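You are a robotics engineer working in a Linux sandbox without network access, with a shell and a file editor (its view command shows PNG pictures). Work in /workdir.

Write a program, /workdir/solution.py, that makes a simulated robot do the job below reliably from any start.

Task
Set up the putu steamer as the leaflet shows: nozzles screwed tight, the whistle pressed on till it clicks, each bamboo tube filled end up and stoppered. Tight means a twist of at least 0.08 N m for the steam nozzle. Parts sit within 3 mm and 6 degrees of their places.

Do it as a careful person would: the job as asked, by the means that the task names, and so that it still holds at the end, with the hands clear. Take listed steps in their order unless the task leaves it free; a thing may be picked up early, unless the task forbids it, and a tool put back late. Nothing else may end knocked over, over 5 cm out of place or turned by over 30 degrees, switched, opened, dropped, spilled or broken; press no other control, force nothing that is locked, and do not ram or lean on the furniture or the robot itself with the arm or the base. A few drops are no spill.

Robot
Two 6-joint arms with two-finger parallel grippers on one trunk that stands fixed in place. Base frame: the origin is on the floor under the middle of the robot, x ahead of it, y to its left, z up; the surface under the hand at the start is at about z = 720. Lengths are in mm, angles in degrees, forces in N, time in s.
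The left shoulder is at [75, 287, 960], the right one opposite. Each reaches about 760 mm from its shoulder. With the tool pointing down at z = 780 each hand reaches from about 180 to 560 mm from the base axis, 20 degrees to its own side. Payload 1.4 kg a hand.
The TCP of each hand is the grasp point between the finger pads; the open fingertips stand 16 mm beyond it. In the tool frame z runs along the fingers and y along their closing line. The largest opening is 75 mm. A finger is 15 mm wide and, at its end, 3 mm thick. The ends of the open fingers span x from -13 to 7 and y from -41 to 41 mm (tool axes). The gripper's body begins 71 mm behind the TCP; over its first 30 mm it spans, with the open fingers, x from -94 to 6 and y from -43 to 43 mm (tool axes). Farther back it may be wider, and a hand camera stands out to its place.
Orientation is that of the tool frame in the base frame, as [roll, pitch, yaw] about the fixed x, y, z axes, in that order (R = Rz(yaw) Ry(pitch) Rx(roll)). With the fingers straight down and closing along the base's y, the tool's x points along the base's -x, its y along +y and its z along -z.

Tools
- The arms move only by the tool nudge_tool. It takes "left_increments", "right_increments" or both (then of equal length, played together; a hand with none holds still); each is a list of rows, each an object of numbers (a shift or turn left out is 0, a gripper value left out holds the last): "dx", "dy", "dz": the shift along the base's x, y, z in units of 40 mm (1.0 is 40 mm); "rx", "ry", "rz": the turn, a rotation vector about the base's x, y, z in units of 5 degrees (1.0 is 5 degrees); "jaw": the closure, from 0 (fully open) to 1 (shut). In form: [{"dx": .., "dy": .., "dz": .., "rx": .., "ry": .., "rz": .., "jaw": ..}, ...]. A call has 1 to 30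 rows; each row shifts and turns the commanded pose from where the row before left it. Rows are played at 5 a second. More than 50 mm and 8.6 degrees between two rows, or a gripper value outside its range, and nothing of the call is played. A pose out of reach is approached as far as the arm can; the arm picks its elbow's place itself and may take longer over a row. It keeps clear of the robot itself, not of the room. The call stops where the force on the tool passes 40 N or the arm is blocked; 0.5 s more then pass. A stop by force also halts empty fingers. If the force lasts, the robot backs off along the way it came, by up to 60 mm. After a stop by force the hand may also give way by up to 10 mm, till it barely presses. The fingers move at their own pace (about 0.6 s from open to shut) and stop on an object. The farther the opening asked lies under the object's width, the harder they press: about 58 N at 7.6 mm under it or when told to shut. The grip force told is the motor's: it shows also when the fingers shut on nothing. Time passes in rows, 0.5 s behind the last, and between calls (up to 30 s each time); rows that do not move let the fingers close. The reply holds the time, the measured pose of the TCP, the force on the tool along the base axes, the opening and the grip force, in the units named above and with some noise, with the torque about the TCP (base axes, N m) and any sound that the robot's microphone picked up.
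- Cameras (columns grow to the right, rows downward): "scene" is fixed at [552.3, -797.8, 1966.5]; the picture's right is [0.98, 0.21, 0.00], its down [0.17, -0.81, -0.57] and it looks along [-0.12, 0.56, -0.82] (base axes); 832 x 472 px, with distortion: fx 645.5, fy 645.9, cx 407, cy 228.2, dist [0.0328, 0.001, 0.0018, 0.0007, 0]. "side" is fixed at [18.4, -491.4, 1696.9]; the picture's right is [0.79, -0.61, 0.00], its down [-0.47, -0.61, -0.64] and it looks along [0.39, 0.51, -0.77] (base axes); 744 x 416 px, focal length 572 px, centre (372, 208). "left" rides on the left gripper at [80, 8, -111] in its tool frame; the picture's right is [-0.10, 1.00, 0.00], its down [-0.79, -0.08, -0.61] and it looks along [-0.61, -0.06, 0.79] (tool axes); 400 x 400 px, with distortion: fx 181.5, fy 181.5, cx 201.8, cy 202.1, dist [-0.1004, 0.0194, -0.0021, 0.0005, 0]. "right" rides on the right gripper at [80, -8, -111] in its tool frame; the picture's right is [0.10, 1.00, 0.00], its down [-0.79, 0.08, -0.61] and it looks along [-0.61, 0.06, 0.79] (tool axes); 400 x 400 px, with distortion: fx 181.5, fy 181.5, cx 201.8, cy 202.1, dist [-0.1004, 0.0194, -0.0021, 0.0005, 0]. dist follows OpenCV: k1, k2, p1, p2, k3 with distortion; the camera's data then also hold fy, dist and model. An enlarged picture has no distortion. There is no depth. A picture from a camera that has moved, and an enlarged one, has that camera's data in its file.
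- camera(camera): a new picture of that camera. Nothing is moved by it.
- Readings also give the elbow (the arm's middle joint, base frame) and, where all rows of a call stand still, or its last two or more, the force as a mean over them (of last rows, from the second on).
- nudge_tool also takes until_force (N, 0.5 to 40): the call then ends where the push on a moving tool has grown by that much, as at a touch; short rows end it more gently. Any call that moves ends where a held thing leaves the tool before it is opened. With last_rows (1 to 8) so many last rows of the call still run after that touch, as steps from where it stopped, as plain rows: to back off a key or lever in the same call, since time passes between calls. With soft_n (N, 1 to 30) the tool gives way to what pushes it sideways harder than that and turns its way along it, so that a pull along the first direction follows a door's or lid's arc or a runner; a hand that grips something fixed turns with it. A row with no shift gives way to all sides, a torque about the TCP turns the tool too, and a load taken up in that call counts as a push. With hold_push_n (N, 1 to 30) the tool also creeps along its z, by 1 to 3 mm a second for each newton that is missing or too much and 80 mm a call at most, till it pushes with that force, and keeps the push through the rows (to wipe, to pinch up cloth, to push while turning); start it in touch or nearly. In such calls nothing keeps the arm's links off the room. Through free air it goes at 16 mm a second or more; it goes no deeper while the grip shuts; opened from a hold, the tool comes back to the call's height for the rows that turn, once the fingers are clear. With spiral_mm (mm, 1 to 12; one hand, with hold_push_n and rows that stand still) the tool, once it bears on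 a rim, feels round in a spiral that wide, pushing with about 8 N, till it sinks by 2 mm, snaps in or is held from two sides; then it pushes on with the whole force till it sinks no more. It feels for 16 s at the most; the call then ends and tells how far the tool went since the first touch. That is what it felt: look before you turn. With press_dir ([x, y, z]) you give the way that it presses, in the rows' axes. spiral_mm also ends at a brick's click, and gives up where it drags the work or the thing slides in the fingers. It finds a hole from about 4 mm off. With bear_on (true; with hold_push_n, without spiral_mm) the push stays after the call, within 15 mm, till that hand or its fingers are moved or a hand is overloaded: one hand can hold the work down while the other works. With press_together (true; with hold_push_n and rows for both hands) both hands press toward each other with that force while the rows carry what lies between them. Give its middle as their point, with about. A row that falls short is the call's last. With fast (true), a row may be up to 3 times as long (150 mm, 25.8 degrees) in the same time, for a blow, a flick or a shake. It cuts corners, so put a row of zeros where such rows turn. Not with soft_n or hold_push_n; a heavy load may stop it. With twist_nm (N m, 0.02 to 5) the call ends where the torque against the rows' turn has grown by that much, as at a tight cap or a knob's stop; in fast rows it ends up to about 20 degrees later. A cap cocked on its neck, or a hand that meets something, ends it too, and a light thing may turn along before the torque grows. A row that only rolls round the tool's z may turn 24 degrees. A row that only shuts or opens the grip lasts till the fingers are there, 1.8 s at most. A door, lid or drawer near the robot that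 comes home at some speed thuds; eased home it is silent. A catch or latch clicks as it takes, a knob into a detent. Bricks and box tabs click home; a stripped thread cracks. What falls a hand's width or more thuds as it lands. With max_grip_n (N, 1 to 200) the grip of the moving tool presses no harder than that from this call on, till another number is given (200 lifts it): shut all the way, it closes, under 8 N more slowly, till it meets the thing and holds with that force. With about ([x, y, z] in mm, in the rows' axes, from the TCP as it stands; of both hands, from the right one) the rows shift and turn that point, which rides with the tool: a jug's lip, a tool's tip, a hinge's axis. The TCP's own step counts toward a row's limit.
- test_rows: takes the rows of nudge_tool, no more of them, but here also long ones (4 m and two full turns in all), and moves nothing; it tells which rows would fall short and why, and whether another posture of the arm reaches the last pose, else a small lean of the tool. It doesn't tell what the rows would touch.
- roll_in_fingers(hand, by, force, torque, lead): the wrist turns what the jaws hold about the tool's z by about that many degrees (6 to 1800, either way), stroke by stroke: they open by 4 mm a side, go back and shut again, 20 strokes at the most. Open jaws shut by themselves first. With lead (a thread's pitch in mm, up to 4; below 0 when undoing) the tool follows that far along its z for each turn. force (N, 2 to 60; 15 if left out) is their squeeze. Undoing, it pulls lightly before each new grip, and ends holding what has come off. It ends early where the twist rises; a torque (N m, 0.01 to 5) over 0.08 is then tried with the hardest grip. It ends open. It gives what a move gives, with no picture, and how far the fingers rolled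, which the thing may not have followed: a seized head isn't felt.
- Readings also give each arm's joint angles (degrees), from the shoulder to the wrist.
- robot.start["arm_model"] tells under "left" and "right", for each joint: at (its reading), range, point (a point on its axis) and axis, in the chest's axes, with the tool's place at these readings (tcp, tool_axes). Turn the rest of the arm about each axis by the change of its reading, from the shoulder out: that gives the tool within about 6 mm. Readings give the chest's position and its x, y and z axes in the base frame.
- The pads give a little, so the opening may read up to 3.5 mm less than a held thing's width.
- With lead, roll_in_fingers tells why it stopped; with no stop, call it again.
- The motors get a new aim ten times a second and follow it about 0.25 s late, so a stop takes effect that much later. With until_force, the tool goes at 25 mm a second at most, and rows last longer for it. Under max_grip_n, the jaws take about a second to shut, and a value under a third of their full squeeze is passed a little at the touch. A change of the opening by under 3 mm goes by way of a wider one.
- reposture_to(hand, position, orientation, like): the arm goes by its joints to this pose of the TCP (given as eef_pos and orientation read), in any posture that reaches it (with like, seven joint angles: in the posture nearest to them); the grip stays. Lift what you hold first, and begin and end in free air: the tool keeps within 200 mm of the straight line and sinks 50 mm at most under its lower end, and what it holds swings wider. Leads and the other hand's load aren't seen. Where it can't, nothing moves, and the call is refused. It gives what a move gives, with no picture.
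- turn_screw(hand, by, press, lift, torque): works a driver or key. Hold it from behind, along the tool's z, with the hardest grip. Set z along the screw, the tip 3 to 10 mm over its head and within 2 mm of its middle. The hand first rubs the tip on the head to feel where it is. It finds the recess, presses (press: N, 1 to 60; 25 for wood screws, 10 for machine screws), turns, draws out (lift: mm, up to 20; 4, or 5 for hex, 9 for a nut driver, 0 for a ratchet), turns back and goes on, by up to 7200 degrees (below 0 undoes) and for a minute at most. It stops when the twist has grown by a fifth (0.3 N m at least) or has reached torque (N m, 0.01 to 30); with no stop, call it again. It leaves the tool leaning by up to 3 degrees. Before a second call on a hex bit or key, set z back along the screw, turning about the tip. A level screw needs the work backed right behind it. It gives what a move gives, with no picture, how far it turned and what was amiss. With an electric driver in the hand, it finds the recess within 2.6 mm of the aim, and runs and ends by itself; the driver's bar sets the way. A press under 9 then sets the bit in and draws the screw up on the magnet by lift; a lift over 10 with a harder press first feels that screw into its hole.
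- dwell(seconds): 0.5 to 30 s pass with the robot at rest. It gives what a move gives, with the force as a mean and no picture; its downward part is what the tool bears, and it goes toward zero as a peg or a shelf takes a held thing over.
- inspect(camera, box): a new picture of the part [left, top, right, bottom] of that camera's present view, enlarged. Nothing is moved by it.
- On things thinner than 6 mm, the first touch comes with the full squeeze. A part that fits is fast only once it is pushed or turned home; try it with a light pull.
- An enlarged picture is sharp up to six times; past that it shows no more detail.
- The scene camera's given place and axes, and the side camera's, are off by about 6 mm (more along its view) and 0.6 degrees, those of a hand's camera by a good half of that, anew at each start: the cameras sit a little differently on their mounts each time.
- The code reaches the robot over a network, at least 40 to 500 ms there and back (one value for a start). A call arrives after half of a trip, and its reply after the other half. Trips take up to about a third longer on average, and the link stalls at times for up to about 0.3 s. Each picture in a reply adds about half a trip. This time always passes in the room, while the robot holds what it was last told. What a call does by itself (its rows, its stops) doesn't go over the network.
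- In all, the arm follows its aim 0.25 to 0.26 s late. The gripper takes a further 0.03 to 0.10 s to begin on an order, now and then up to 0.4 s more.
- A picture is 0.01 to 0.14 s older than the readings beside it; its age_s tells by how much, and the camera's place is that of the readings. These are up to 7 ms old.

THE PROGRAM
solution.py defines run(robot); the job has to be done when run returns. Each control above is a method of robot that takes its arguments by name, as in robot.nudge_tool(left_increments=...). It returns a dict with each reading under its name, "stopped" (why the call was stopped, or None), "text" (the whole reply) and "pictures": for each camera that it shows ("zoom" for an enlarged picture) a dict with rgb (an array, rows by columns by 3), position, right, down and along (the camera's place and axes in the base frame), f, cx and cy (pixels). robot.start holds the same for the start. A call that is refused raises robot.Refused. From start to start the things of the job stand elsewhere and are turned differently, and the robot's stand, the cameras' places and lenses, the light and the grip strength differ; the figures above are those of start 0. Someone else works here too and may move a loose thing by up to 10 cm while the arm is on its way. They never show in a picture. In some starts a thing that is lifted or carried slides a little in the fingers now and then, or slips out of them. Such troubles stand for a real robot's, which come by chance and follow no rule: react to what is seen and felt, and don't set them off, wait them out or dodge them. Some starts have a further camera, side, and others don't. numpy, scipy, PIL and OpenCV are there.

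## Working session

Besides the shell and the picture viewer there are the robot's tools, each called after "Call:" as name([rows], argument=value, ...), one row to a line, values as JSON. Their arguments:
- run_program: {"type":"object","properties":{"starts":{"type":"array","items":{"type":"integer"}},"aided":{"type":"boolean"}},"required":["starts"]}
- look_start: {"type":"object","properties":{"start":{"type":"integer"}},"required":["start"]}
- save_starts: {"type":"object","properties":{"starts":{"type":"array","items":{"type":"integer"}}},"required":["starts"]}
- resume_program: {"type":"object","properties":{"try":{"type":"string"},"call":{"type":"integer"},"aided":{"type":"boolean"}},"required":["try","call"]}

Start 0 reads:
clock: 0.0
left_eef_pos: [253.0, 100.6, 1010.3]
left_orientation: [-179.6, -0.1, 179.6]
left_contact_force: [-0.2, 0.9, -0.9]
left_wrist_torque: [0.02, 0.0, -0.01]
left_width: 75.0
left_gripper_force: 0.0
left_joint angles: [39.9, 8.5, 0.0, 88.6, 82.8, 89.6, 39.5]
left_elbow: [104.9, 262.0, 1221.1]
right_eef_pos: [256.5, -468.9, 1017.2]
right_orientation: [-179.5, 0.0, 179.8]
right_contact_force: [-0.1, -0.8, -0.6]
right_wrist_torque: [-0.02, 0.0, -0.02]
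right_width: 75.0
right_gripper_force: 0.0
right_joint angles: [-34.8, 5.1, 0.0, 90.8, 83.9, 90.5, -34.6]
right_elbow: [95.8, -325.1, 1223.1]
chest position: [-0.1, 0.1, 960.1]
chest axes: [[1.0, 0.0, 0.0], [0.0, 1.0, 0.0], [0.0, 0.0, 1.0]]
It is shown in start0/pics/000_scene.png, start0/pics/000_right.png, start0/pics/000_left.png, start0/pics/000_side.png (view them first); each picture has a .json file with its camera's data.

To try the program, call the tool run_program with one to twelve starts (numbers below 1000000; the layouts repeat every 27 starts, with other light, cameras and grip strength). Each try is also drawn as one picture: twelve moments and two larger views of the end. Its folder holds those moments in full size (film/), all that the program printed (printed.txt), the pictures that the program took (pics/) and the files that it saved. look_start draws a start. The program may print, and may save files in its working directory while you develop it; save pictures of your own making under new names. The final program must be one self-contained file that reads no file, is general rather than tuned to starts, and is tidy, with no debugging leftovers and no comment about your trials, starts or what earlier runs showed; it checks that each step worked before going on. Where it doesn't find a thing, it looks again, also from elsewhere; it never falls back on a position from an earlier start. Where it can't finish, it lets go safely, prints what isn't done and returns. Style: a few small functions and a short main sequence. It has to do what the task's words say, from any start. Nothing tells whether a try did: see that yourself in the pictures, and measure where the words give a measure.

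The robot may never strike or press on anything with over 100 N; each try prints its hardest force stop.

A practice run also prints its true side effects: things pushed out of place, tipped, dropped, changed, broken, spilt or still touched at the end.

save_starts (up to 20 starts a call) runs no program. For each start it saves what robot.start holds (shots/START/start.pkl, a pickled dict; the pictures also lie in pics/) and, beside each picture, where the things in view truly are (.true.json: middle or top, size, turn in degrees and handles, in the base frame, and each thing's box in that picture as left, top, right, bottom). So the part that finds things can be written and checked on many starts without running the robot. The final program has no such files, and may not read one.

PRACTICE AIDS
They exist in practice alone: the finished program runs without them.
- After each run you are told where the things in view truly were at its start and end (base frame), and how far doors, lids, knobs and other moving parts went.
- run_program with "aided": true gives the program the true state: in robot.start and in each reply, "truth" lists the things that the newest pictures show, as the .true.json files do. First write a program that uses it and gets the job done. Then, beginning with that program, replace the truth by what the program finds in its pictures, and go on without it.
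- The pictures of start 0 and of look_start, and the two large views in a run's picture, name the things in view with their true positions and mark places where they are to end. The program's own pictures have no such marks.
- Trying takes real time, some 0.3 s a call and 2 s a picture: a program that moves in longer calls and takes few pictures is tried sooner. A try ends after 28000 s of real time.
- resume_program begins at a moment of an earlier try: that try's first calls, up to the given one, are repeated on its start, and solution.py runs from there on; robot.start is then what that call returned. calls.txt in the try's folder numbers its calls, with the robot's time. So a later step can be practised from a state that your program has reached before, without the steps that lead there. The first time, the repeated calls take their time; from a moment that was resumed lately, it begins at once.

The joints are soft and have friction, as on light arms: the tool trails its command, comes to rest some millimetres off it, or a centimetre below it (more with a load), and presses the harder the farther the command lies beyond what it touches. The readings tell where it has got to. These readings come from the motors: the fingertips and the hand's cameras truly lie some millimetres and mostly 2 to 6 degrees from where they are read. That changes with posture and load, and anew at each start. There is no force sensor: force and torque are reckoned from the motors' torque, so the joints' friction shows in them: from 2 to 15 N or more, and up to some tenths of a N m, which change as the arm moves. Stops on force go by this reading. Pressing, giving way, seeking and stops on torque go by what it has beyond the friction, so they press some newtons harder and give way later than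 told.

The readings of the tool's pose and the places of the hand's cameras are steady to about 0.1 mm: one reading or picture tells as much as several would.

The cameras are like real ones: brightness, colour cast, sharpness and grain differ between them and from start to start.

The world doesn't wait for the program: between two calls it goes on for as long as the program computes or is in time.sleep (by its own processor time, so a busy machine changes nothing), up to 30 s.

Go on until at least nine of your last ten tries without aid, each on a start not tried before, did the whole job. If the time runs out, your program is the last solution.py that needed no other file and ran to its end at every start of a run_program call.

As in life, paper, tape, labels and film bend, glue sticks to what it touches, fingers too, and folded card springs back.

```bash
cd /workdir && ls -laR . | head -50 && for f in start0/pics/*.json; do echo $f; cat $f; echo; done; nproc; free -g; python3 -c "import cv2, scipy, numpy; print(cv2.__version__, scipy.__version__, numpy.__version__)"; pip list 2>/dev/null
```

```text
.:
total 16
drwxr-xr-x  4 agent agent 4096 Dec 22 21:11 .
drwxr-xr-x 22 root  root  4096 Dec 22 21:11 ..
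drwxr-xr-x  2 agent agent 4096 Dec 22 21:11 pics
drwxr-xr-x  3 agent agent 4096 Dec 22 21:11 start0

./pics:
total 8
drwxr-xr-x 2 agent agent 4096 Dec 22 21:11 .
drwxr-xr-x 4 agent agent 4096 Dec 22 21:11 ..

./start0:
total 12
drwxr-xr-x 3 agent agent 4096 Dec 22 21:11 .
drwxr-xr-x 4 agent agent 4096 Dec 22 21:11 ..
drwxr-xr-x 2 agent agent 4096 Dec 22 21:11 pics

./start0/pics:
total 1520
drwxr-xr-x 2 agent agent   4096 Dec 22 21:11 .
drwxr-xr-x 3 agent agent   4096 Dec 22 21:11 ..
-rw-r--r-- 1 agent agent    277 Jan  1  1970 000_left.json
-rw-r--r-- 1 agent agent 223959 Jan  1  1970 000_left.png
-rw-r--r-- 1 agent agent    277 Jan  1  1970 000_right.json
-rw-r--r-- 1 agent agent 240459 Jan  1  1970 000_right.png
-rw-r--r-- 1 agent agent    272 Jan  1  1970 000_scene.json
-rw-r--r-- 1 agent agent 550774 Jan  1  1970 000_scene.png
-rw-r--r-- 1 agent agent    195 Jan  1  1970 000_side.json
-rw-r--r-- 1 agent agent 509298 Jan  1  1970 000_side.png
start0/pics/000_left.json
{"position": [173.2, 109.5, 1121.2], "right": [0.1026, 0.9947, -0.0063], "down": [0.7877, -0.0774, 0.6112], "along": [0.6075, -0.0677, -0.7915], "f": 181.5, "cx": 201.8, "cy": 202.1, "fy": 181.5, "dist": [-0.1004, 0.0194, -0.0021, 0.0005, 0], "model": "radial", "age_s": 0.046}
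start0/pics/000_right.json
{"position": [176.0, -476.3, 1128.3], "right": [-0.0944, 0.9955, -0.0081], "down": [0.7872, 0.0796, 0.6116], "along": [0.6095, 0.0514, -0.7911], "f": 181.5, "cx": 201.8, "cy": 202.1, "fy": 181.5, "dist": [-0.1004, 0.0194, -0.0021, 0.0005, 0], "model": "radial", "age_s": 0.039}
start0/pics/000_scene.json
{"position": [552.3, -797.8, 1966.5], "right": [0.9782, 0.2075, 0.0], "down": [0.1708, -0.8052, -0.5679], "along": [-0.1178, 0.5556, -0.8231], "f": 645.5, "cx": 407.0, "cy": 228.2, "fy": 645.9, "dist": [0.0328, 0.001, 0.0018, 0.0007, 0], "model": "radial", "age_s": 0.065}
start0/pics/000_side.json
{"position": [18.4, -491.4, 1696.9], "right": [0.7894, -0.6139, 0.0], "down": [-0.4708, -0.6055, -0.6417], "along": [0.3939, 0.5065, -0.767], "f": 571.5, "cx": 372.0, "cy": 208.0, "age_s": 0.075}
2
               total        used        free      shared  buff/cache   available
Mem:               3           0           3           0           0           3
Swap:              0           0           0
4.12.0 1.16.1 2.3.5
```

View /workdir/start0/pics/000_scene.png

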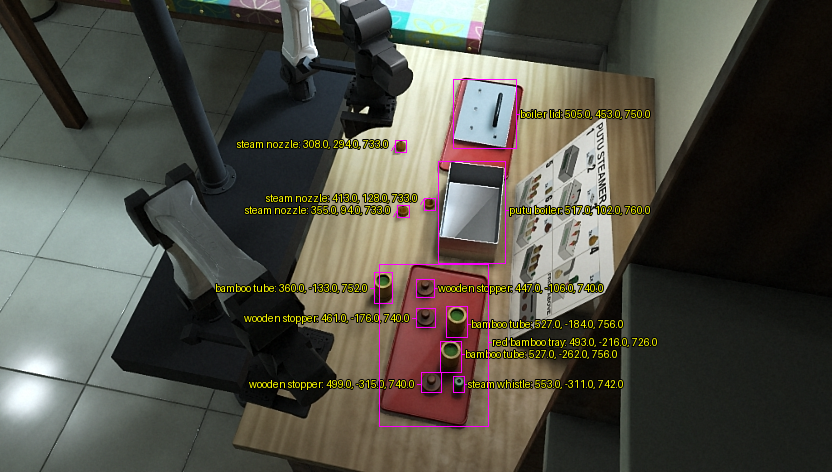

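View /workdir/start0/pics/000_right.png

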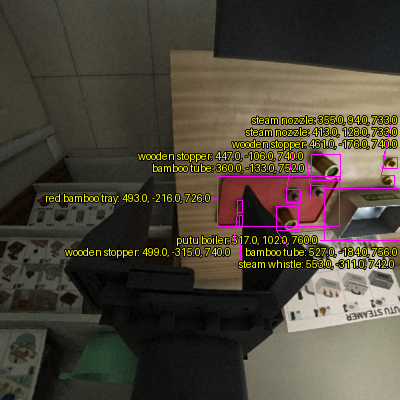

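View /workdir/start0/pics/000_left.png

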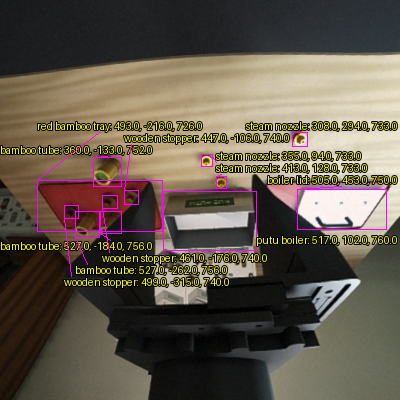

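View /workdir/start0/pics/000_side.png

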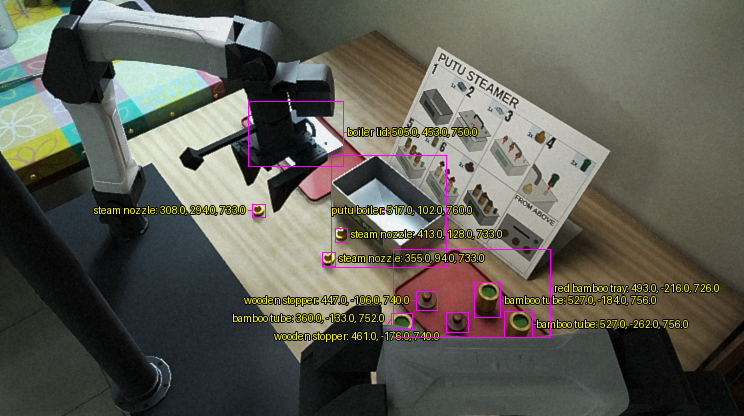

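Call:
save_starts(starts=[0,1,2,3,4,5,6,7,8,9,10,11,12,13])

```text
shots/0: start.pkl, pics/000_scene.true.json, pics/000_right.true.json, pics/000_left.true.json, pics/000_side.true.json
shots/1: start.pkl, pics/000_scene.true.json, pics/000_right.true.json, pics/000_left.true.json, pics/000_side.true.json
shots/2: start.pkl, pics/000_scene.true.json, pics/000_right.true.json, pics/000_left.true.json, pics/000_side.true.json
shots/3: start.pkl, pics/000_scene.true.json, pics/000_right.true.json, pics/000_left.true.json, pics/000_side.true.json
shots/4: start.pkl, pics/000_scene.true.json, pics/000_right.true.json, pics/000_left.true.json, pics/000_side.true.json
shots/5: start.pkl, pics/000_scene.true.json, pics/000_right.true.json, pics/000_left.true.json, pics/000_side.true.json
shots/6: start.pkl, pics/000_scene.true.json, pics/000_right.true.json, pics/000_left.true.json, pics/000_side.true.json
shots/7: start.pkl, pics/000_scene.true.json, pics/000_right.true.json, pics/000_left.true.json, pics/000_side.true.json
shots/8: start.pkl, pics/000_scene.true.json, pics/000_right.true.json, pics/000_left.true.json, pics/000_side.true.json
shots/9: start.pkl, pics/000_scene.true.json, pics/000_right.true.json, pics/000_left.true.json, pics/000_side.true.json
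shots/10: start.pkl, pics/000_scene.true.json, pics/000_right.true.json, pics/000_left.true.json, pics/000_side.true.json
shots/11: start.pkl, pics/000_scene.true.json, pics/000_right.true.json, pics/000_left.true.json, pics/000_side.true.json
shots/12: start.pkl, pics/000_scene.true.json, pics/000_right.true.json, pics/000_left.true.json, pics/000_side.true.json
shots/13: start.pkl, pics/000_scene.true.json, pics/000_right.true.json, pics/000_left.true.json, pics/000_side.true.json
```

```bash
cd /workdir && cat > solution.py <<'EOF'
import numpy as np
def run(robot):
    s = robot.start
    print({k: v for k, v in s.items() if k != 'pictures'})
    print(dir(robot))
    for cam, box in [('side',[390,40,620,290]),('side',[410,50,520,160]),('side',[480,90,600,210]),('side',[385,110,505,230]),('side',[450,160,570,280]),
                     ('scene',[440,70,530,160]),('scene',[430,160,520,270]),('scene',[410,330,490,410]),('scene',[370,260,480,350]),('scene',[380,180,450,240]),('side',[380,260,540,350]),('side',[310,140,450,280])]:
        r = robot.inspect(camera=cam, box=box)
        print(r['text'])
        print({k:(v if k!='rgb' else v.shape) for k,v in r['pictures']['zoom'].items()})
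EOF
```

```text
(no output)
```

Call:
run_program(starts=[0], aided=true)

```text
start 0: the program ran to its end; ended at 2 s after 12 calls; force stops 0; side effects: none; picture: runs/002_start0/film.png
truly, at the start (base frame, mm): putu boiler middle [517.0, 102.0, 760.0], turned -87.0 degrees; boiler lid middle [505.0, 453.0, 750.0], turned -91.0 degrees; bamboo tube middle [360.0, -133.0, 752.0], turned 104.0 degrees; wooden stopper middle [447.0, -106.0, 740.0], turned -90.0 degrees; bamboo tube middle [527.0, -184.0, 756.0], turned -90.0 degrees; wooden stopper middle [461.0, -176.0, 740.0], turned 160.0 degrees; bamboo tube middle [527.0, -262.0, 756.0], turned -90.0 degrees; wooden stopper middle [499.0, -315.0, 740.0], turned 89.0 degrees; steam nozzle middle [413.0, 128.0, 733.0], turned 148.0 degrees; steam nozzle middle [355.0, 94.0, 733.0], turned 73.0 degrees; steam nozzle middle [308.0, 294.0, 733.0], turned -99.0 degrees; steam whistle middle [553.0, -311.0, 742.0], turned -53.0 degrees; red bamboo tray middle [493.0, -216.0, 726.0], turned -90.0 degrees
truly, at the end (base frame, mm): putu boiler middle [517.0, 102.0, 760.0], turned -87.0 degrees; boiler lid middle [505.0, 453.0, 750.0], turned -91.0 degrees; bamboo tube middle [360.0, -133.0, 752.0], turned 104.0 degrees; wooden stopper middle [447.0, -106.0, 740.0], turned -90.0 degrees; bamboo tube middle [527.0, -184.0, 756.0], turned -90.0 degrees; wooden stopper middle [461.0, -176.0, 740.0], turned 160.0 degrees; bamboo tube middle [527.0, -262.0, 756.0], turned -90.0 degrees; wooden stopper middle [499.0, -315.0, 740.0], turned 89.0 degrees; steam nozzle middle [413.0, 128.0, 733.0], turned 148.0 degrees; steam nozzle middle [355.0, 94.0, 733.0], turned 73.0 degrees; steam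 nozzle middle [308.0, 294.0, 733.0], turned -99.0 degrees; steam whistle middle [553.0, -311.0, 742.0], turned -53.0 degrees; red bamboo tray middle [493.0, -216.0, 726.0], turned -90.0 degrees
 -0.767 ]), 'f': 1981.1, 'cx': 118.9, 'cy': 339.7, 'age_s': 0.069, 'rgb': (416, 744, 3)}
3.47 times; it has an f, cx and cy of its own
{'position': array([  18.4, -491.4, 1696.9]), 'right': array([ 0.7894, -0.6139,  0.    ]), 'down': array([-0.4708, -0.6055, -0.6417]), 'along': array([ 0.3939,  0.5065, -0.767 ]), 'f': 1981.1, 'cx': -106.4, 'cy': 166.4, 'age_s': 0.049, 'rgb': (416, 744, 3)}
5.27 times; it has an f, cx and cy of its own
{'position': array([ 552.3, -797.8, 1966.5]), 'right': array([0.9782, 0.2075, 0.    ]), 'down': array([ 0.1708, -0.8052, -0.5679]), 'along': array([-0.1178,  0.5556, -0.8231]), 'f': 3400.8, 'cx': 5.6, 'cy': 832.3, 'age_s': 0.085, 'rgb': (474, 832, 3)}
4.31 times; it has an f, cx and cy of its own
{'position': array([ 552.3, -797.8, 1966.5]), 'right': array([0.9782, 0.2075, 0.    ]), 'down': array([ 0.1708, -0.8052, -0.5679]), 'along': array([-0.1178,  0.5556, -0.8231]), 'f': 2780.3, 'cx': 123.4, 'cy': 293.6, 'age_s': 0.065, 'rgb': (474, 832, 3)}
5.96 times; it has an f, cx and cy of its own
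{'position': array([ 552.3, -797.8, 1966.5]), 'right': array([0.9782, 0.2075, 0.    ]), 'down': array([ 0.1708, -0.8052, -0.5679]), 'along': array([-0.1178,  0.5556, -0.8231]), 'f': 3845.8, 'cx': 160.4, 'cy': -604.5, 'age_s': 0.045, 'rgb': (474, 832, 3)}
5.28 times; it has an f, cx and cy of its own
{'position': array([ 552.3, -797.8, 1966.5]), 'right': array([0.9782, 0.2075, 0.    ]), 'down': array([ 0.1708, -0.8052, -0.5679]), 'along': array([-0.1178,  0.5556, -0.8231]), 'f': 3407.0, 'cx': 320.9, 'cy': -167.4, 'age_s': 0.035, 'rgb': (474, 832, 3)}
7.89 times; it has an f, cx and cy of its own
{'position': array([ 552.3, -797.8, 1966.5]), 'right': array([0.9782, 0.2075, 0.    ]), 'down': array([ 0.1708, -0.8052, -0.5679]), 'along': array([-0.1178,  0.5556, -0.8231]), 'f': 5094.2, 'cx': 352.7, 'cy': 380.4, 'age_s': 0.092, 'rgb': (474, 832, 3)}
4.62 times; it has an f, cx and cy of its own
{'position': array([  18.4, -491.4, 1696.9]), 'right': array([ 0.7894, -0.6139,  0.    ]), 'down': array([-0.4708, -0.6055, -0.6417]), 'along': array([ 0.3939,  0.5065, -0.767 ]), 'f': 2641.5, 'cx': -34.8, 'cy': -240.4, 'age_s': 0.102, 'rgb': (416, 744, 3)}
2.97 times; it has an f, cx and cy of its own
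{'position': array([  18.4, -491.4, 1696.9]), 'right': array([ 0.7894, -0.6139,  0.    ]), 'down': array([-0.4708, -0.6055, -0.6417]), 'along': array([ 0.3939,  0.5065, -0.767 ]), 'f': 1698.1, 'cx': 348.2, 'cy': 202.1, 'age_s': 0.083, 'rgb': (416, 744, 3)}
```

```bash
cd /workdir && ls -R runs/002_start0 | head -70; head -c 9000 runs/002_start0/printed.txt; cat runs/002_start0/calls.txt; cat shots/0/pics/000_scene.true.json
```

```text
runs/002_start0:
calls.txt
film
film.png
pics
printed.txt
solution.py

runs/002_start0/film:
00_0s.png
01_0s.png
02_0s.png
03_0s.png
04_0s.png
05_0s.png
06_2s.png
07_2s.png
08_2s.png
09_2s.png
10_2s.png
11_2s.png

runs/002_start0/pics:
000_left.json
000_left.png
000_right.json
000_right.png
000_scene.json
000_scene.png
000_side.json
000_side.png
001_zoom.json
001_zoom.png
002_zoom.json
002_zoom.png
003_zoom.json
003_zoom.png
004_zoom.json
004_zoom.png
005_zoom.json
005_zoom.png
006_zoom.json
006_zoom.png
007_zoom.json
007_zoom.png
008_zoom.json
008_zoom.png
009_zoom.json
009_zoom.png
010_zoom.json
010_zoom.png
011_zoom.json
011_zoom.png
012_zoom.json
012_zoom.png
{'stopped': None, 'text': 'clock: 0.0\nleft_eef_pos: [253.0, 100.6, 1010.3]\nleft_orientation: [-179.6, -0.1, 179.6]\nleft_contact_force: [-0.2, 0.9, -0.9]\nleft_wrist_torque: [0.02, 0.0, -0.01]\nleft_width: 75.0\nleft_gripper_force: 0.0\nleft_joint angles: [39.9, 8.5, 0.0, 88.6, 82.8, 89.6, 39.5]\nleft_elbow: [104.9, 262.0, 1221.1]\nright_eef_pos: [256.5, -468.9, 1017.2]\nright_orientation: [-179.5, 0.0, 179.8]\nright_contact_force: [-0.1, -0.8, -0.6]\nright_wrist_torque: [-0.02, 0.0, -0.02]\nright_width: 75.0\nright_gripper_force: 0.0\nright_joint angles: [-34.8, 5.1, 0.0, 90.8, 83.9, 90.5, -34.6]\nright_elbow: [95.8, -325.1, 1223.1]\nchest position: [-0.1, 0.1, 960.1]\nchest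 axes: [[1.0, 0.0, 0.0], [0.0, 1.0, 0.0], [0.0, 0.0, 1.0]]', 'clock': 0.0, 'left_eef_pos': [253.0, 100.6, 1010.3], 'left_orientation': [-179.6, -0.1, 179.6], 'left_contact_force': [-0.2, 0.9, -0.9], 'left_wrist_torque': [0.02, 0.0, -0.01], 'left_width': 75.0, 'left_gripper_force': 0.0, 'left_joint angles': [39.9, 8.5, 0.0, 88.6, 82.8, 89.6, 39.5], 'left_elbow': [104.9, 262.0, 1221.1], 'right_eef_pos': [256.5, -468.9, 1017.2], 'right_orientation': [-179.5, 0.0, 179.8], 'right_contact_force': [-0.1, -0.8, -0.6], 'right_wrist_torque': [-0.02, 0.0, -0.02], 'right_width': 75.0, 'right_gripper_force': 0.0, 'right_joint angles': [-34.8, 5.1, 0.0, 90.8, 83.9, 90.5, -34.6], 'right_elbow': [95.8, -325.1, 1223.1], 'chest position': [-0.1, 0.1, 960.1], 'chest axes': [[1.0, 0.0, 0.0], [0.0, 1.0, 0.0], [0.0, 0.0, 1.0]], 'truth': [{'name': 'putu boiler', 'centre': [517.0, 102.0, 760.0], 'size': [220.0, 130.0, 80.0], 'yaw': -87.0, 'tilt': 0, 'foot_top_z': [720.0, 800.0]}, {'name': 'boiler lid', 'centre': [505.0, 453.0, 750.0], 'size': [226.0, 136.0, 51.0], 'yaw': -91.0, 'tilt': 0, 'foot_top_z': [724.0, 775.0], 'handles': [[535.0, 453.0, 767.0]]}, {'name': 'bamboo tube', 'centre': [360.0, -133.0, 752.0], 'size': [38.0, 37.0, 64.0], 'yaw': 104.0, 'tilt': 0, 'foot_top_z': [720.0, 784.0]}, {'name': 'wooden stopper', 'centre': [447.0, -106.0, 740.0], 'size': [40.0, 40.0, 32.0], 'yaw': -90.0, 'tilt': 0, 'foot_top_z': [724.0, 756.0]}, {'name': 'bamboo tube', 'centre': [527.0, -184.0, 756.0], 'size': [38.0, 37.0, 64.0], 'yaw': -90.0, 'tilt': 0, 'foot_top_z': [724.0, 788.0]}, {'name': 'wooden stopper', 'centre': [461.0, -176.0, 740.0], 'size': [40.0, 40.0, 32.0], 'yaw': 160.0, 'tilt': 0, 'foot_top_z': [724.0, 756.0]}, {'name': 'bamboo tube', 'centre': [527.0, -262.0, 756.0], 'size': [38.0, 37.0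, 64.0], 'yaw': -90.0, 'tilt': 0, 'foot_top_z': [724.0, 788.0]}, {'name': 'wooden stopper', 'centre': [499.0, -315.0, 740.0], 'size': [40.0, 40.0, 32.0], 'yaw': 89.0, 'tilt': 0, 'foot_top_z': [724.0, 756.0]}, {'name': 'steam nozzle', 'centre': [413.0, 128.0, 733.0], 'size': [26.0, 26.0, 26.0], 'yaw': 148.0, 'tilt': 0, 'foot_top_z': [720.0, 746.0]}, {'name': 'steam nozzle', 'centre': [355.0, 94.0, 733.0], 'size': [26.0, 26.0, 26.0], 'yaw': 73.0, 'tilt': 0, 'foot_top_z': [720.0, 746.0]}, {'name': 'steam nozzle', 'centre': [308.0, 294.0, 733.0], 'size': [26.0, 26.0, 26.0], 'yaw': -99.0, 'tilt': 0, 'foot_top_z': [720.0, 746.0]}, {'name': 'steam whistle', 'centre': [553.0, -311.0, 742.0], 'size': [22.0, 22.0, 36.0], 'yaw': -53.0, 'tilt': 0, 'foot_top_z': [724.0, 760.0]}, {'name': 'red bamboo tray', 'centre': [493.0, -216.0, 726.0], 'size': [340.0, 175.0, 12.0], 'yaw': -90.0, 'tilt': 0, 'foot_top_z': [720.0, 732.0]}], 'arm_model': {'left': {'at': [39.87, 8.45, 0.0, 88.61, 82.78, 89.59, 39.52], 'range': [[-148.0, 173.0], [-88.0, 118.0], [0.0, 0.0], [2.0, 175.0], [-88.0, 88.0], [2.0, 178.0], [-118.0, 118.0]], 'point': [[60.0, 300.0, -40.9], [75.3, 287.2, 0.0], [75.3, 287.2, 0.0], [105.1, 262.3, 261.1], [297.4, 101.7, 290.5], [327.9, 76.2, 216.6], [297.5, 101.3, 181.2]], 'axis': [[0.0, 0.0, -1.0], [0.6411, 0.7675, 0.0], [0.0, 0.0, 0.0], [0.6411, 0.7675, 0.0], [0.6411, 0.7675, 0.0], [0.7675, -0.6411, 0.0026], [0.0026, 0.0072, 1.0]], 'slides': [False, False, False, False, False, False, False], 'tcp': [253.1, 100.6, 50.3], 'tool_axes': [[-1.0, 0.0062, 0.0026], [0.0062, 1.0, -0.0072], [-0.0026, -0.0072, -1.0]]}, 'right': {'at': [-34.85, 5.06, 0.0, 90.79, 83.88, 90.45, -34.61], 'range': [[-148.0, 173.0], [-88.0, 118.0], [0.0, 0.0], [2.0, 175.0], [-88.0, 88.0], [2.0, 178.0], [-118.0, 118.0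]], 'point': [[60.0, -300.0, -40.9], [76.4, -311.4, 0.0], [76.4, -311.4, 0.0], [95.5, -324.7, 263.0], [300.6, -467.5, 297.7], [333.2, -490.3, 223.9], [300.8, -468.0, 188.4]], 'axis': [[0.0, 0.0, 1.0], [0.5714, 0.8207, 0.0], [0.0, 0.0, 0.0], [0.5714, 0.8207, 0.0], [0.5714, 0.8207, 0.0], [-0.8207, 0.5714, -0.0046], [-0.0007, -0.0091, -1.0]], 'slides': [False, False, False, False, False, False, False], 'tcp': [256.7, -469.0, 57.4], 'tool_axes': [[-1.0, 0.0041, 0.0007], [0.0041, 1.0, -0.0091], [-0.0007, -0.0091, -1.0]]}}}
['Refused', '__class__', '__delattr__', '__dict__', '__dir__', '__doc__', '__eq__', '__firstlineno__', '__format__', '__ge__', '__getattr__', '__getattribute__', '__getstate__', '__gt__', '__hash__', '__init__', '__init_subclass__', '__le__', '__lt__', '__module__', '__ne__', '__new__', '__reduce__', '__reduce_ex__', '__repr__', '__setattr__', '__sizeof__', '__static_attributes__', '__str__', '__subclasshook__', '__weakref__', '_answer', '_n', 'start']
1.66 times; it has an f, cx and cy of its own
{'position': array([  18.4, -491.4, 1696.9]), 'right': array([ 0.7894, -0.6139,  0.    ]), 'down': array([-0.4708, -0.6055, -0.6417]), 'along': array([ 0.3939,  0.5065, -0.767 ]), 'f': 950.9, 'cx': 150.7, 'cy': 279.6, 'age_s': 0.042, 'rgb': (416, 744, 3)}
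3.78 times; it has an f, cx and cy of its own
{'position': array([  18.4, -491.4, 1696.9]), 'right': array([ 0.7894, -0.6139,  0.    ]), 'down': array([-0.4708, -0.6055, -0.6417]), 'along': array([ 0.3939,  0.5065, -0.767 ]), 'f': 2161.2, 'cx': 20.3, 'cy': 597.5, 'age_s': 0.099, 'rgb': (416, 744, 3)}
3.47 times; it has an f, cx and cy of its own
{'position': array([  18.4, -491.4, 1696.9]), 'right': array([ 0.7894, -0.6139,  0.    ]), 'down': array([-0.4708, -0.6055, -0.6417]), 'along': array([ 0.3939,  0.5065, -0.767 ]), 'f': 1981.1, 'cx': -210.4, 'cy': 409.1, 'age_s': 0.079, 'rgb': (416, 744, 3)}
3.47 times; it has an f, cx and cy of its own
{'position': array([  18.4, -491.4, 1696.9]), 'right': array([ 0.7894, -0.6139,  0.    ]), 'down': array([-0.4708, -0.6055, -0.6417]), 'along': array([ 0.3939,  0.5065, -0.767 ]), 'f': 1981.1, 'cx': 118.9, 'cy': 339.7, 'age_s': 0.069, 'rgb': (416, 744, 3)}
3.47 times; it has an f, cx and cy of its own
{'position': array([  18.4, -491.4, 1696.9]), 'right': array([ 0.7894, -0.6139,  0.    ]), 'down': array([-0.4708, -0.6055, -0.6417]), 'along': array([ 0.3939,  0.5065, -0.767 ]), 'f': 1981.1, 'cx': -106.4, 'cy': 166.4, 'age_s': 0.049, 'rgb': (416, 744, 3)}
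5.27 times; it has an f, cx and cy of its own
{'position': array([ 552.3, -797.8, 1966.5]), 'right': array([0.9782, 0.2075, 0.    ]), 'down': array([ 0.1708, -0.8052, -0.5679]), 'along': array([-0.1178,  0.5556, -0.8231]), 'f': 3400.8, 'cx': 5.6, 'cy': 832.3, 'age_s': 0.085, 'rgb': (474, 832, 3)}
4.31 times; it has an f, cx and cy of its own
{'position': array([ 552.3, -797.8, 1966.5]), 'right': array([0.9782, 0.2075, 0.    ]), 'down': array([ 0.1708, -0.8052, -0.5679]), 'along': array([-0.1178,  0.5556, -0.8231]), 'f': 2780.3, 'cx': 123.4, 'cy': 293.6, 'age_s': 0.065, 'rgb': (474, 832, 3)}
5.96 times; it has an f, cx and cy of its own
{'position': array([ 552.3, -797.8, 1966.5]), 'right': array([0.9782, 0.2075, 0.    ]), 'down': array([ 0.1708, -0.8052, -0.5679]), 'along': array([-0.1178,  0.5556, -0.8231]), 'f': 3845.8, 'cx': 160.4, 'cy': -604.5, 'age_s': 0.045, 'rgb': (474, 832, 3)}
5.28 times; it has an f, cx and cy of its own
{'position': array([ 552.3, -797.8, 1966.5]), 'right': array([0.9782, 0.2075, 0.    ]), 'down': array([ 0.1708, -0.8052, -0.5679]), 'along': array([-0.1178,  0.5556, -0.8231]), 'f': 3407.0, 'cx': 320.9, 'cy': -167.4, 'age_s': 0.035, 'rgb': (474, 832, 3)}
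7.89 times; it has an f, cx and cy of its own
{'position': array([ 552.3, -797.8, 1966.5]), 'right': array([0.9782, 0.2075, 0.    ]), 'down': array([ 0.1708, -0.8052, -0.5679]), 'along': array([-0.1178,  0.5556, -0.8231]), 'f': 5094.2, 'cx': 352.7, 'cy': 380.4, 'age_s': 0.092, 'rgb': (474, 832, 3)}
4.62 times; it has an f, cx and cy of its own
{'position': array([  18.4, -491.4, 1696.9]), 'right': array([ 0.7894, -0.6139,  0.    ]), 'down': array([-0.4708, -0.6055, -0.6417]), 'along': array([ 0.3939,  0.5065, -0.767 ]), 'f': 2641.5, 'cx': -34.8, 'cy': -240.4, 'age_s': 0.102, 'rgb': (416, 744, 3)}
2.97 times; it has an f, cx and cy of its own
{'position': array([  18.4, -491.4, 1696.9]), 'right': array([ 0.7894, -0.6139,  0.    ]), 'down': array([-0.4708, -0.6055, -0.6417]), 'along': array([ 0.3939,  0.5065, -0.767 ]), 'f': 1698.1, 'cx': 348.2, 'cy': 202.1, 'age_s': 0.083, 'rgb': (416, 744, 3)}
1 0.1 s inspect
2 0.3 s inspect
3 0.5 s inspect
4 0.7 s inspect
5 0.8 s inspect
6 1.0 s inspect
7 1.2 s inspect
8 1.4 s inspect
9 1.6 s inspect
10 1.8 s inspect
11 2.0 s inspect
12 2.1 s inspect
{"time_s": 0.0, "things": [{"name": "putu boiler", "centre": [517.0, 102.0, 760.0], "size": [220.0, 130.0, 80.0], "yaw": -87.0, "tilt": 0, "foot_top_z": [720.0, 800.0], "box": [438, 161, 505, 263]}, {"name": "boiler lid", "centre": [505.0, 453.0, 750.0], "size": [226.0, 136.0, 51.0], "yaw": -91.0, "tilt": 0, "foot_top_z": [724.0, 775.0], "handles": [[535.0, 453.0, 767.0]], "box": [453, 79, 516, 148]}, {"name": "bamboo tube", "centre": [360.0, -133.0, 752.0], "size": [38.0, 37.0, 64.0], "yaw": 104.0, "tilt": 0, "foot_top_z": [720.0, 784.0], "box": [374, 272, 392, 303]}, {"name": "wooden stopper", "centre": [447.0, -106.0, 740.0], "size": [40.0, 40.0, 32.0], "yaw": -90.0, "tilt": 0, "foot_top_z":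 [724.0, 756.0], "box": [416, 279, 434, 297]}, {"name": "bamboo tube", "centre": [527.0, -184.0, 756.0], "size": [38.0, 37.0, 64.0], "yaw": -90.0, "tilt": 0, "foot_top_z": [724.0, 788.0], "box": [446, 306, 467, 337]}, {"name": "wooden stopper", "centre": [461.0, -176.0, 740.0], "size": [40.0, 40.0, 32.0], "yaw": 160.0, "tilt": 0, "foot_top_z": [724.0, 756.0], "box": [416, 308, 435, 327]}, {"name": "bamboo tube", "centre": [527.0, -262.0, 756.0], "size": [38.0, 37.0, 64.0], "yaw": -90.0, "tilt": 0, "foot_top_z": [724.0, 788.0], "box": [440, 341, 461, 372]}, {"name": "wooden stopper", "centre": [499.0, -315.0, 740.0], "size": [40.0, 40.0, 32.0], "yaw": 89.0, "tilt": 0, "foot_top_z": [724.0, 756.0], "box": [421, 372, 441, 392]}, {"name": "steam nozzle", "centre": [413.0, 128.0, 733.0], "size": [26.0, 26.0, 26.0], "yaw": 148.0, "tilt": 0, "foot_top_z": [720.0, 746.0], "box": [424, 198, 435, 210]}, {"name": "steam nozzle", "centre": [355.0, 94.0, 733.0], "size": [26.0, 26.0, 26.0], "yaw": 73.0, "tilt": 0, "foot_top_z": [720.0, 746.0], "box": [397, 205, 409, 217]}, {"name": "steam nozzle", "centre": [308.0, 294.0, 733.0], "size": [26.0, 26.0, 26.0], "yaw": -99.0, "tilt": 0, "foot_top_z": [720.0, 746.0], "box": [395, 140, 406, 152]}, {"name": "steam whistle", "centre": [553.0, -311.0, 742.0], "size": [22.0, 22.0, 36.0], "yaw": -53.0, "tilt": 0, "foot_top_z": [724.0, 760.0], "box": [453, 376, 464, 392]}, {"name": "red bamboo tray", "centre": [493.0, -216.0, 726.0], "size": [340.0, 175.0, 12.0], "yaw": -90.0, "tilt": 0, "foot_top_z": [720.0, 732.0], "box": [379, 264, 488, 426]}]}
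```

```bash
cd /workdir && mkdir -p tools v && cat > tools/mont.py <<'EOF'
import sys, cv2, numpy as np
def mont(files, cols, out, scale=1.0, label=True):
    ims=[cv2.imread(f) if isinstance(f,str) else f for f in files]
    ims=[cv2.resize(i,None,fx=scale,fy=scale,interpolation=cv2.INTER_AREA if scale<1 else cv2.INTER_CUBIC) for i in ims]
    h=max(i.shape[0] for i in ims); w=max(i.shape[1] for i in ims)
    rows=(len(ims)+cols-1)//cols
    M=np.zeros((rows*h,cols*w,3),np.uint8)
    for k,i in enumerate(ims):
        M[k//cols*h:k//cols*h+i.shape[0],k%cols*w:k%cols*w+i.shape[1]]=i
        if label and isinstance(files[k],str):
            cv2.putText(M,'/'.join(files[k].split('/')[-3::2]),(k%cols*w+3,k//cols*h+12),0,0.4,(0,255,255),1)
    cv2.imwrite(out,M)
if __name__=='__main__':
    mont(sys.argv[4:],int(sys.argv[2]),sys.argv[1],float(sys.argv[3]))
EOF
python3 tools/mont.py v/a.png 2 1.3 runs/002_start0/pics/00[2-5]_zoom.png; python3 tools/mont.py v/b.png 2 1.1 runs/002_start0/pics/00[6-9]_zoom.png runs/002_start0/pics/01[01]_zoom.png
```

```text
(no output)
```

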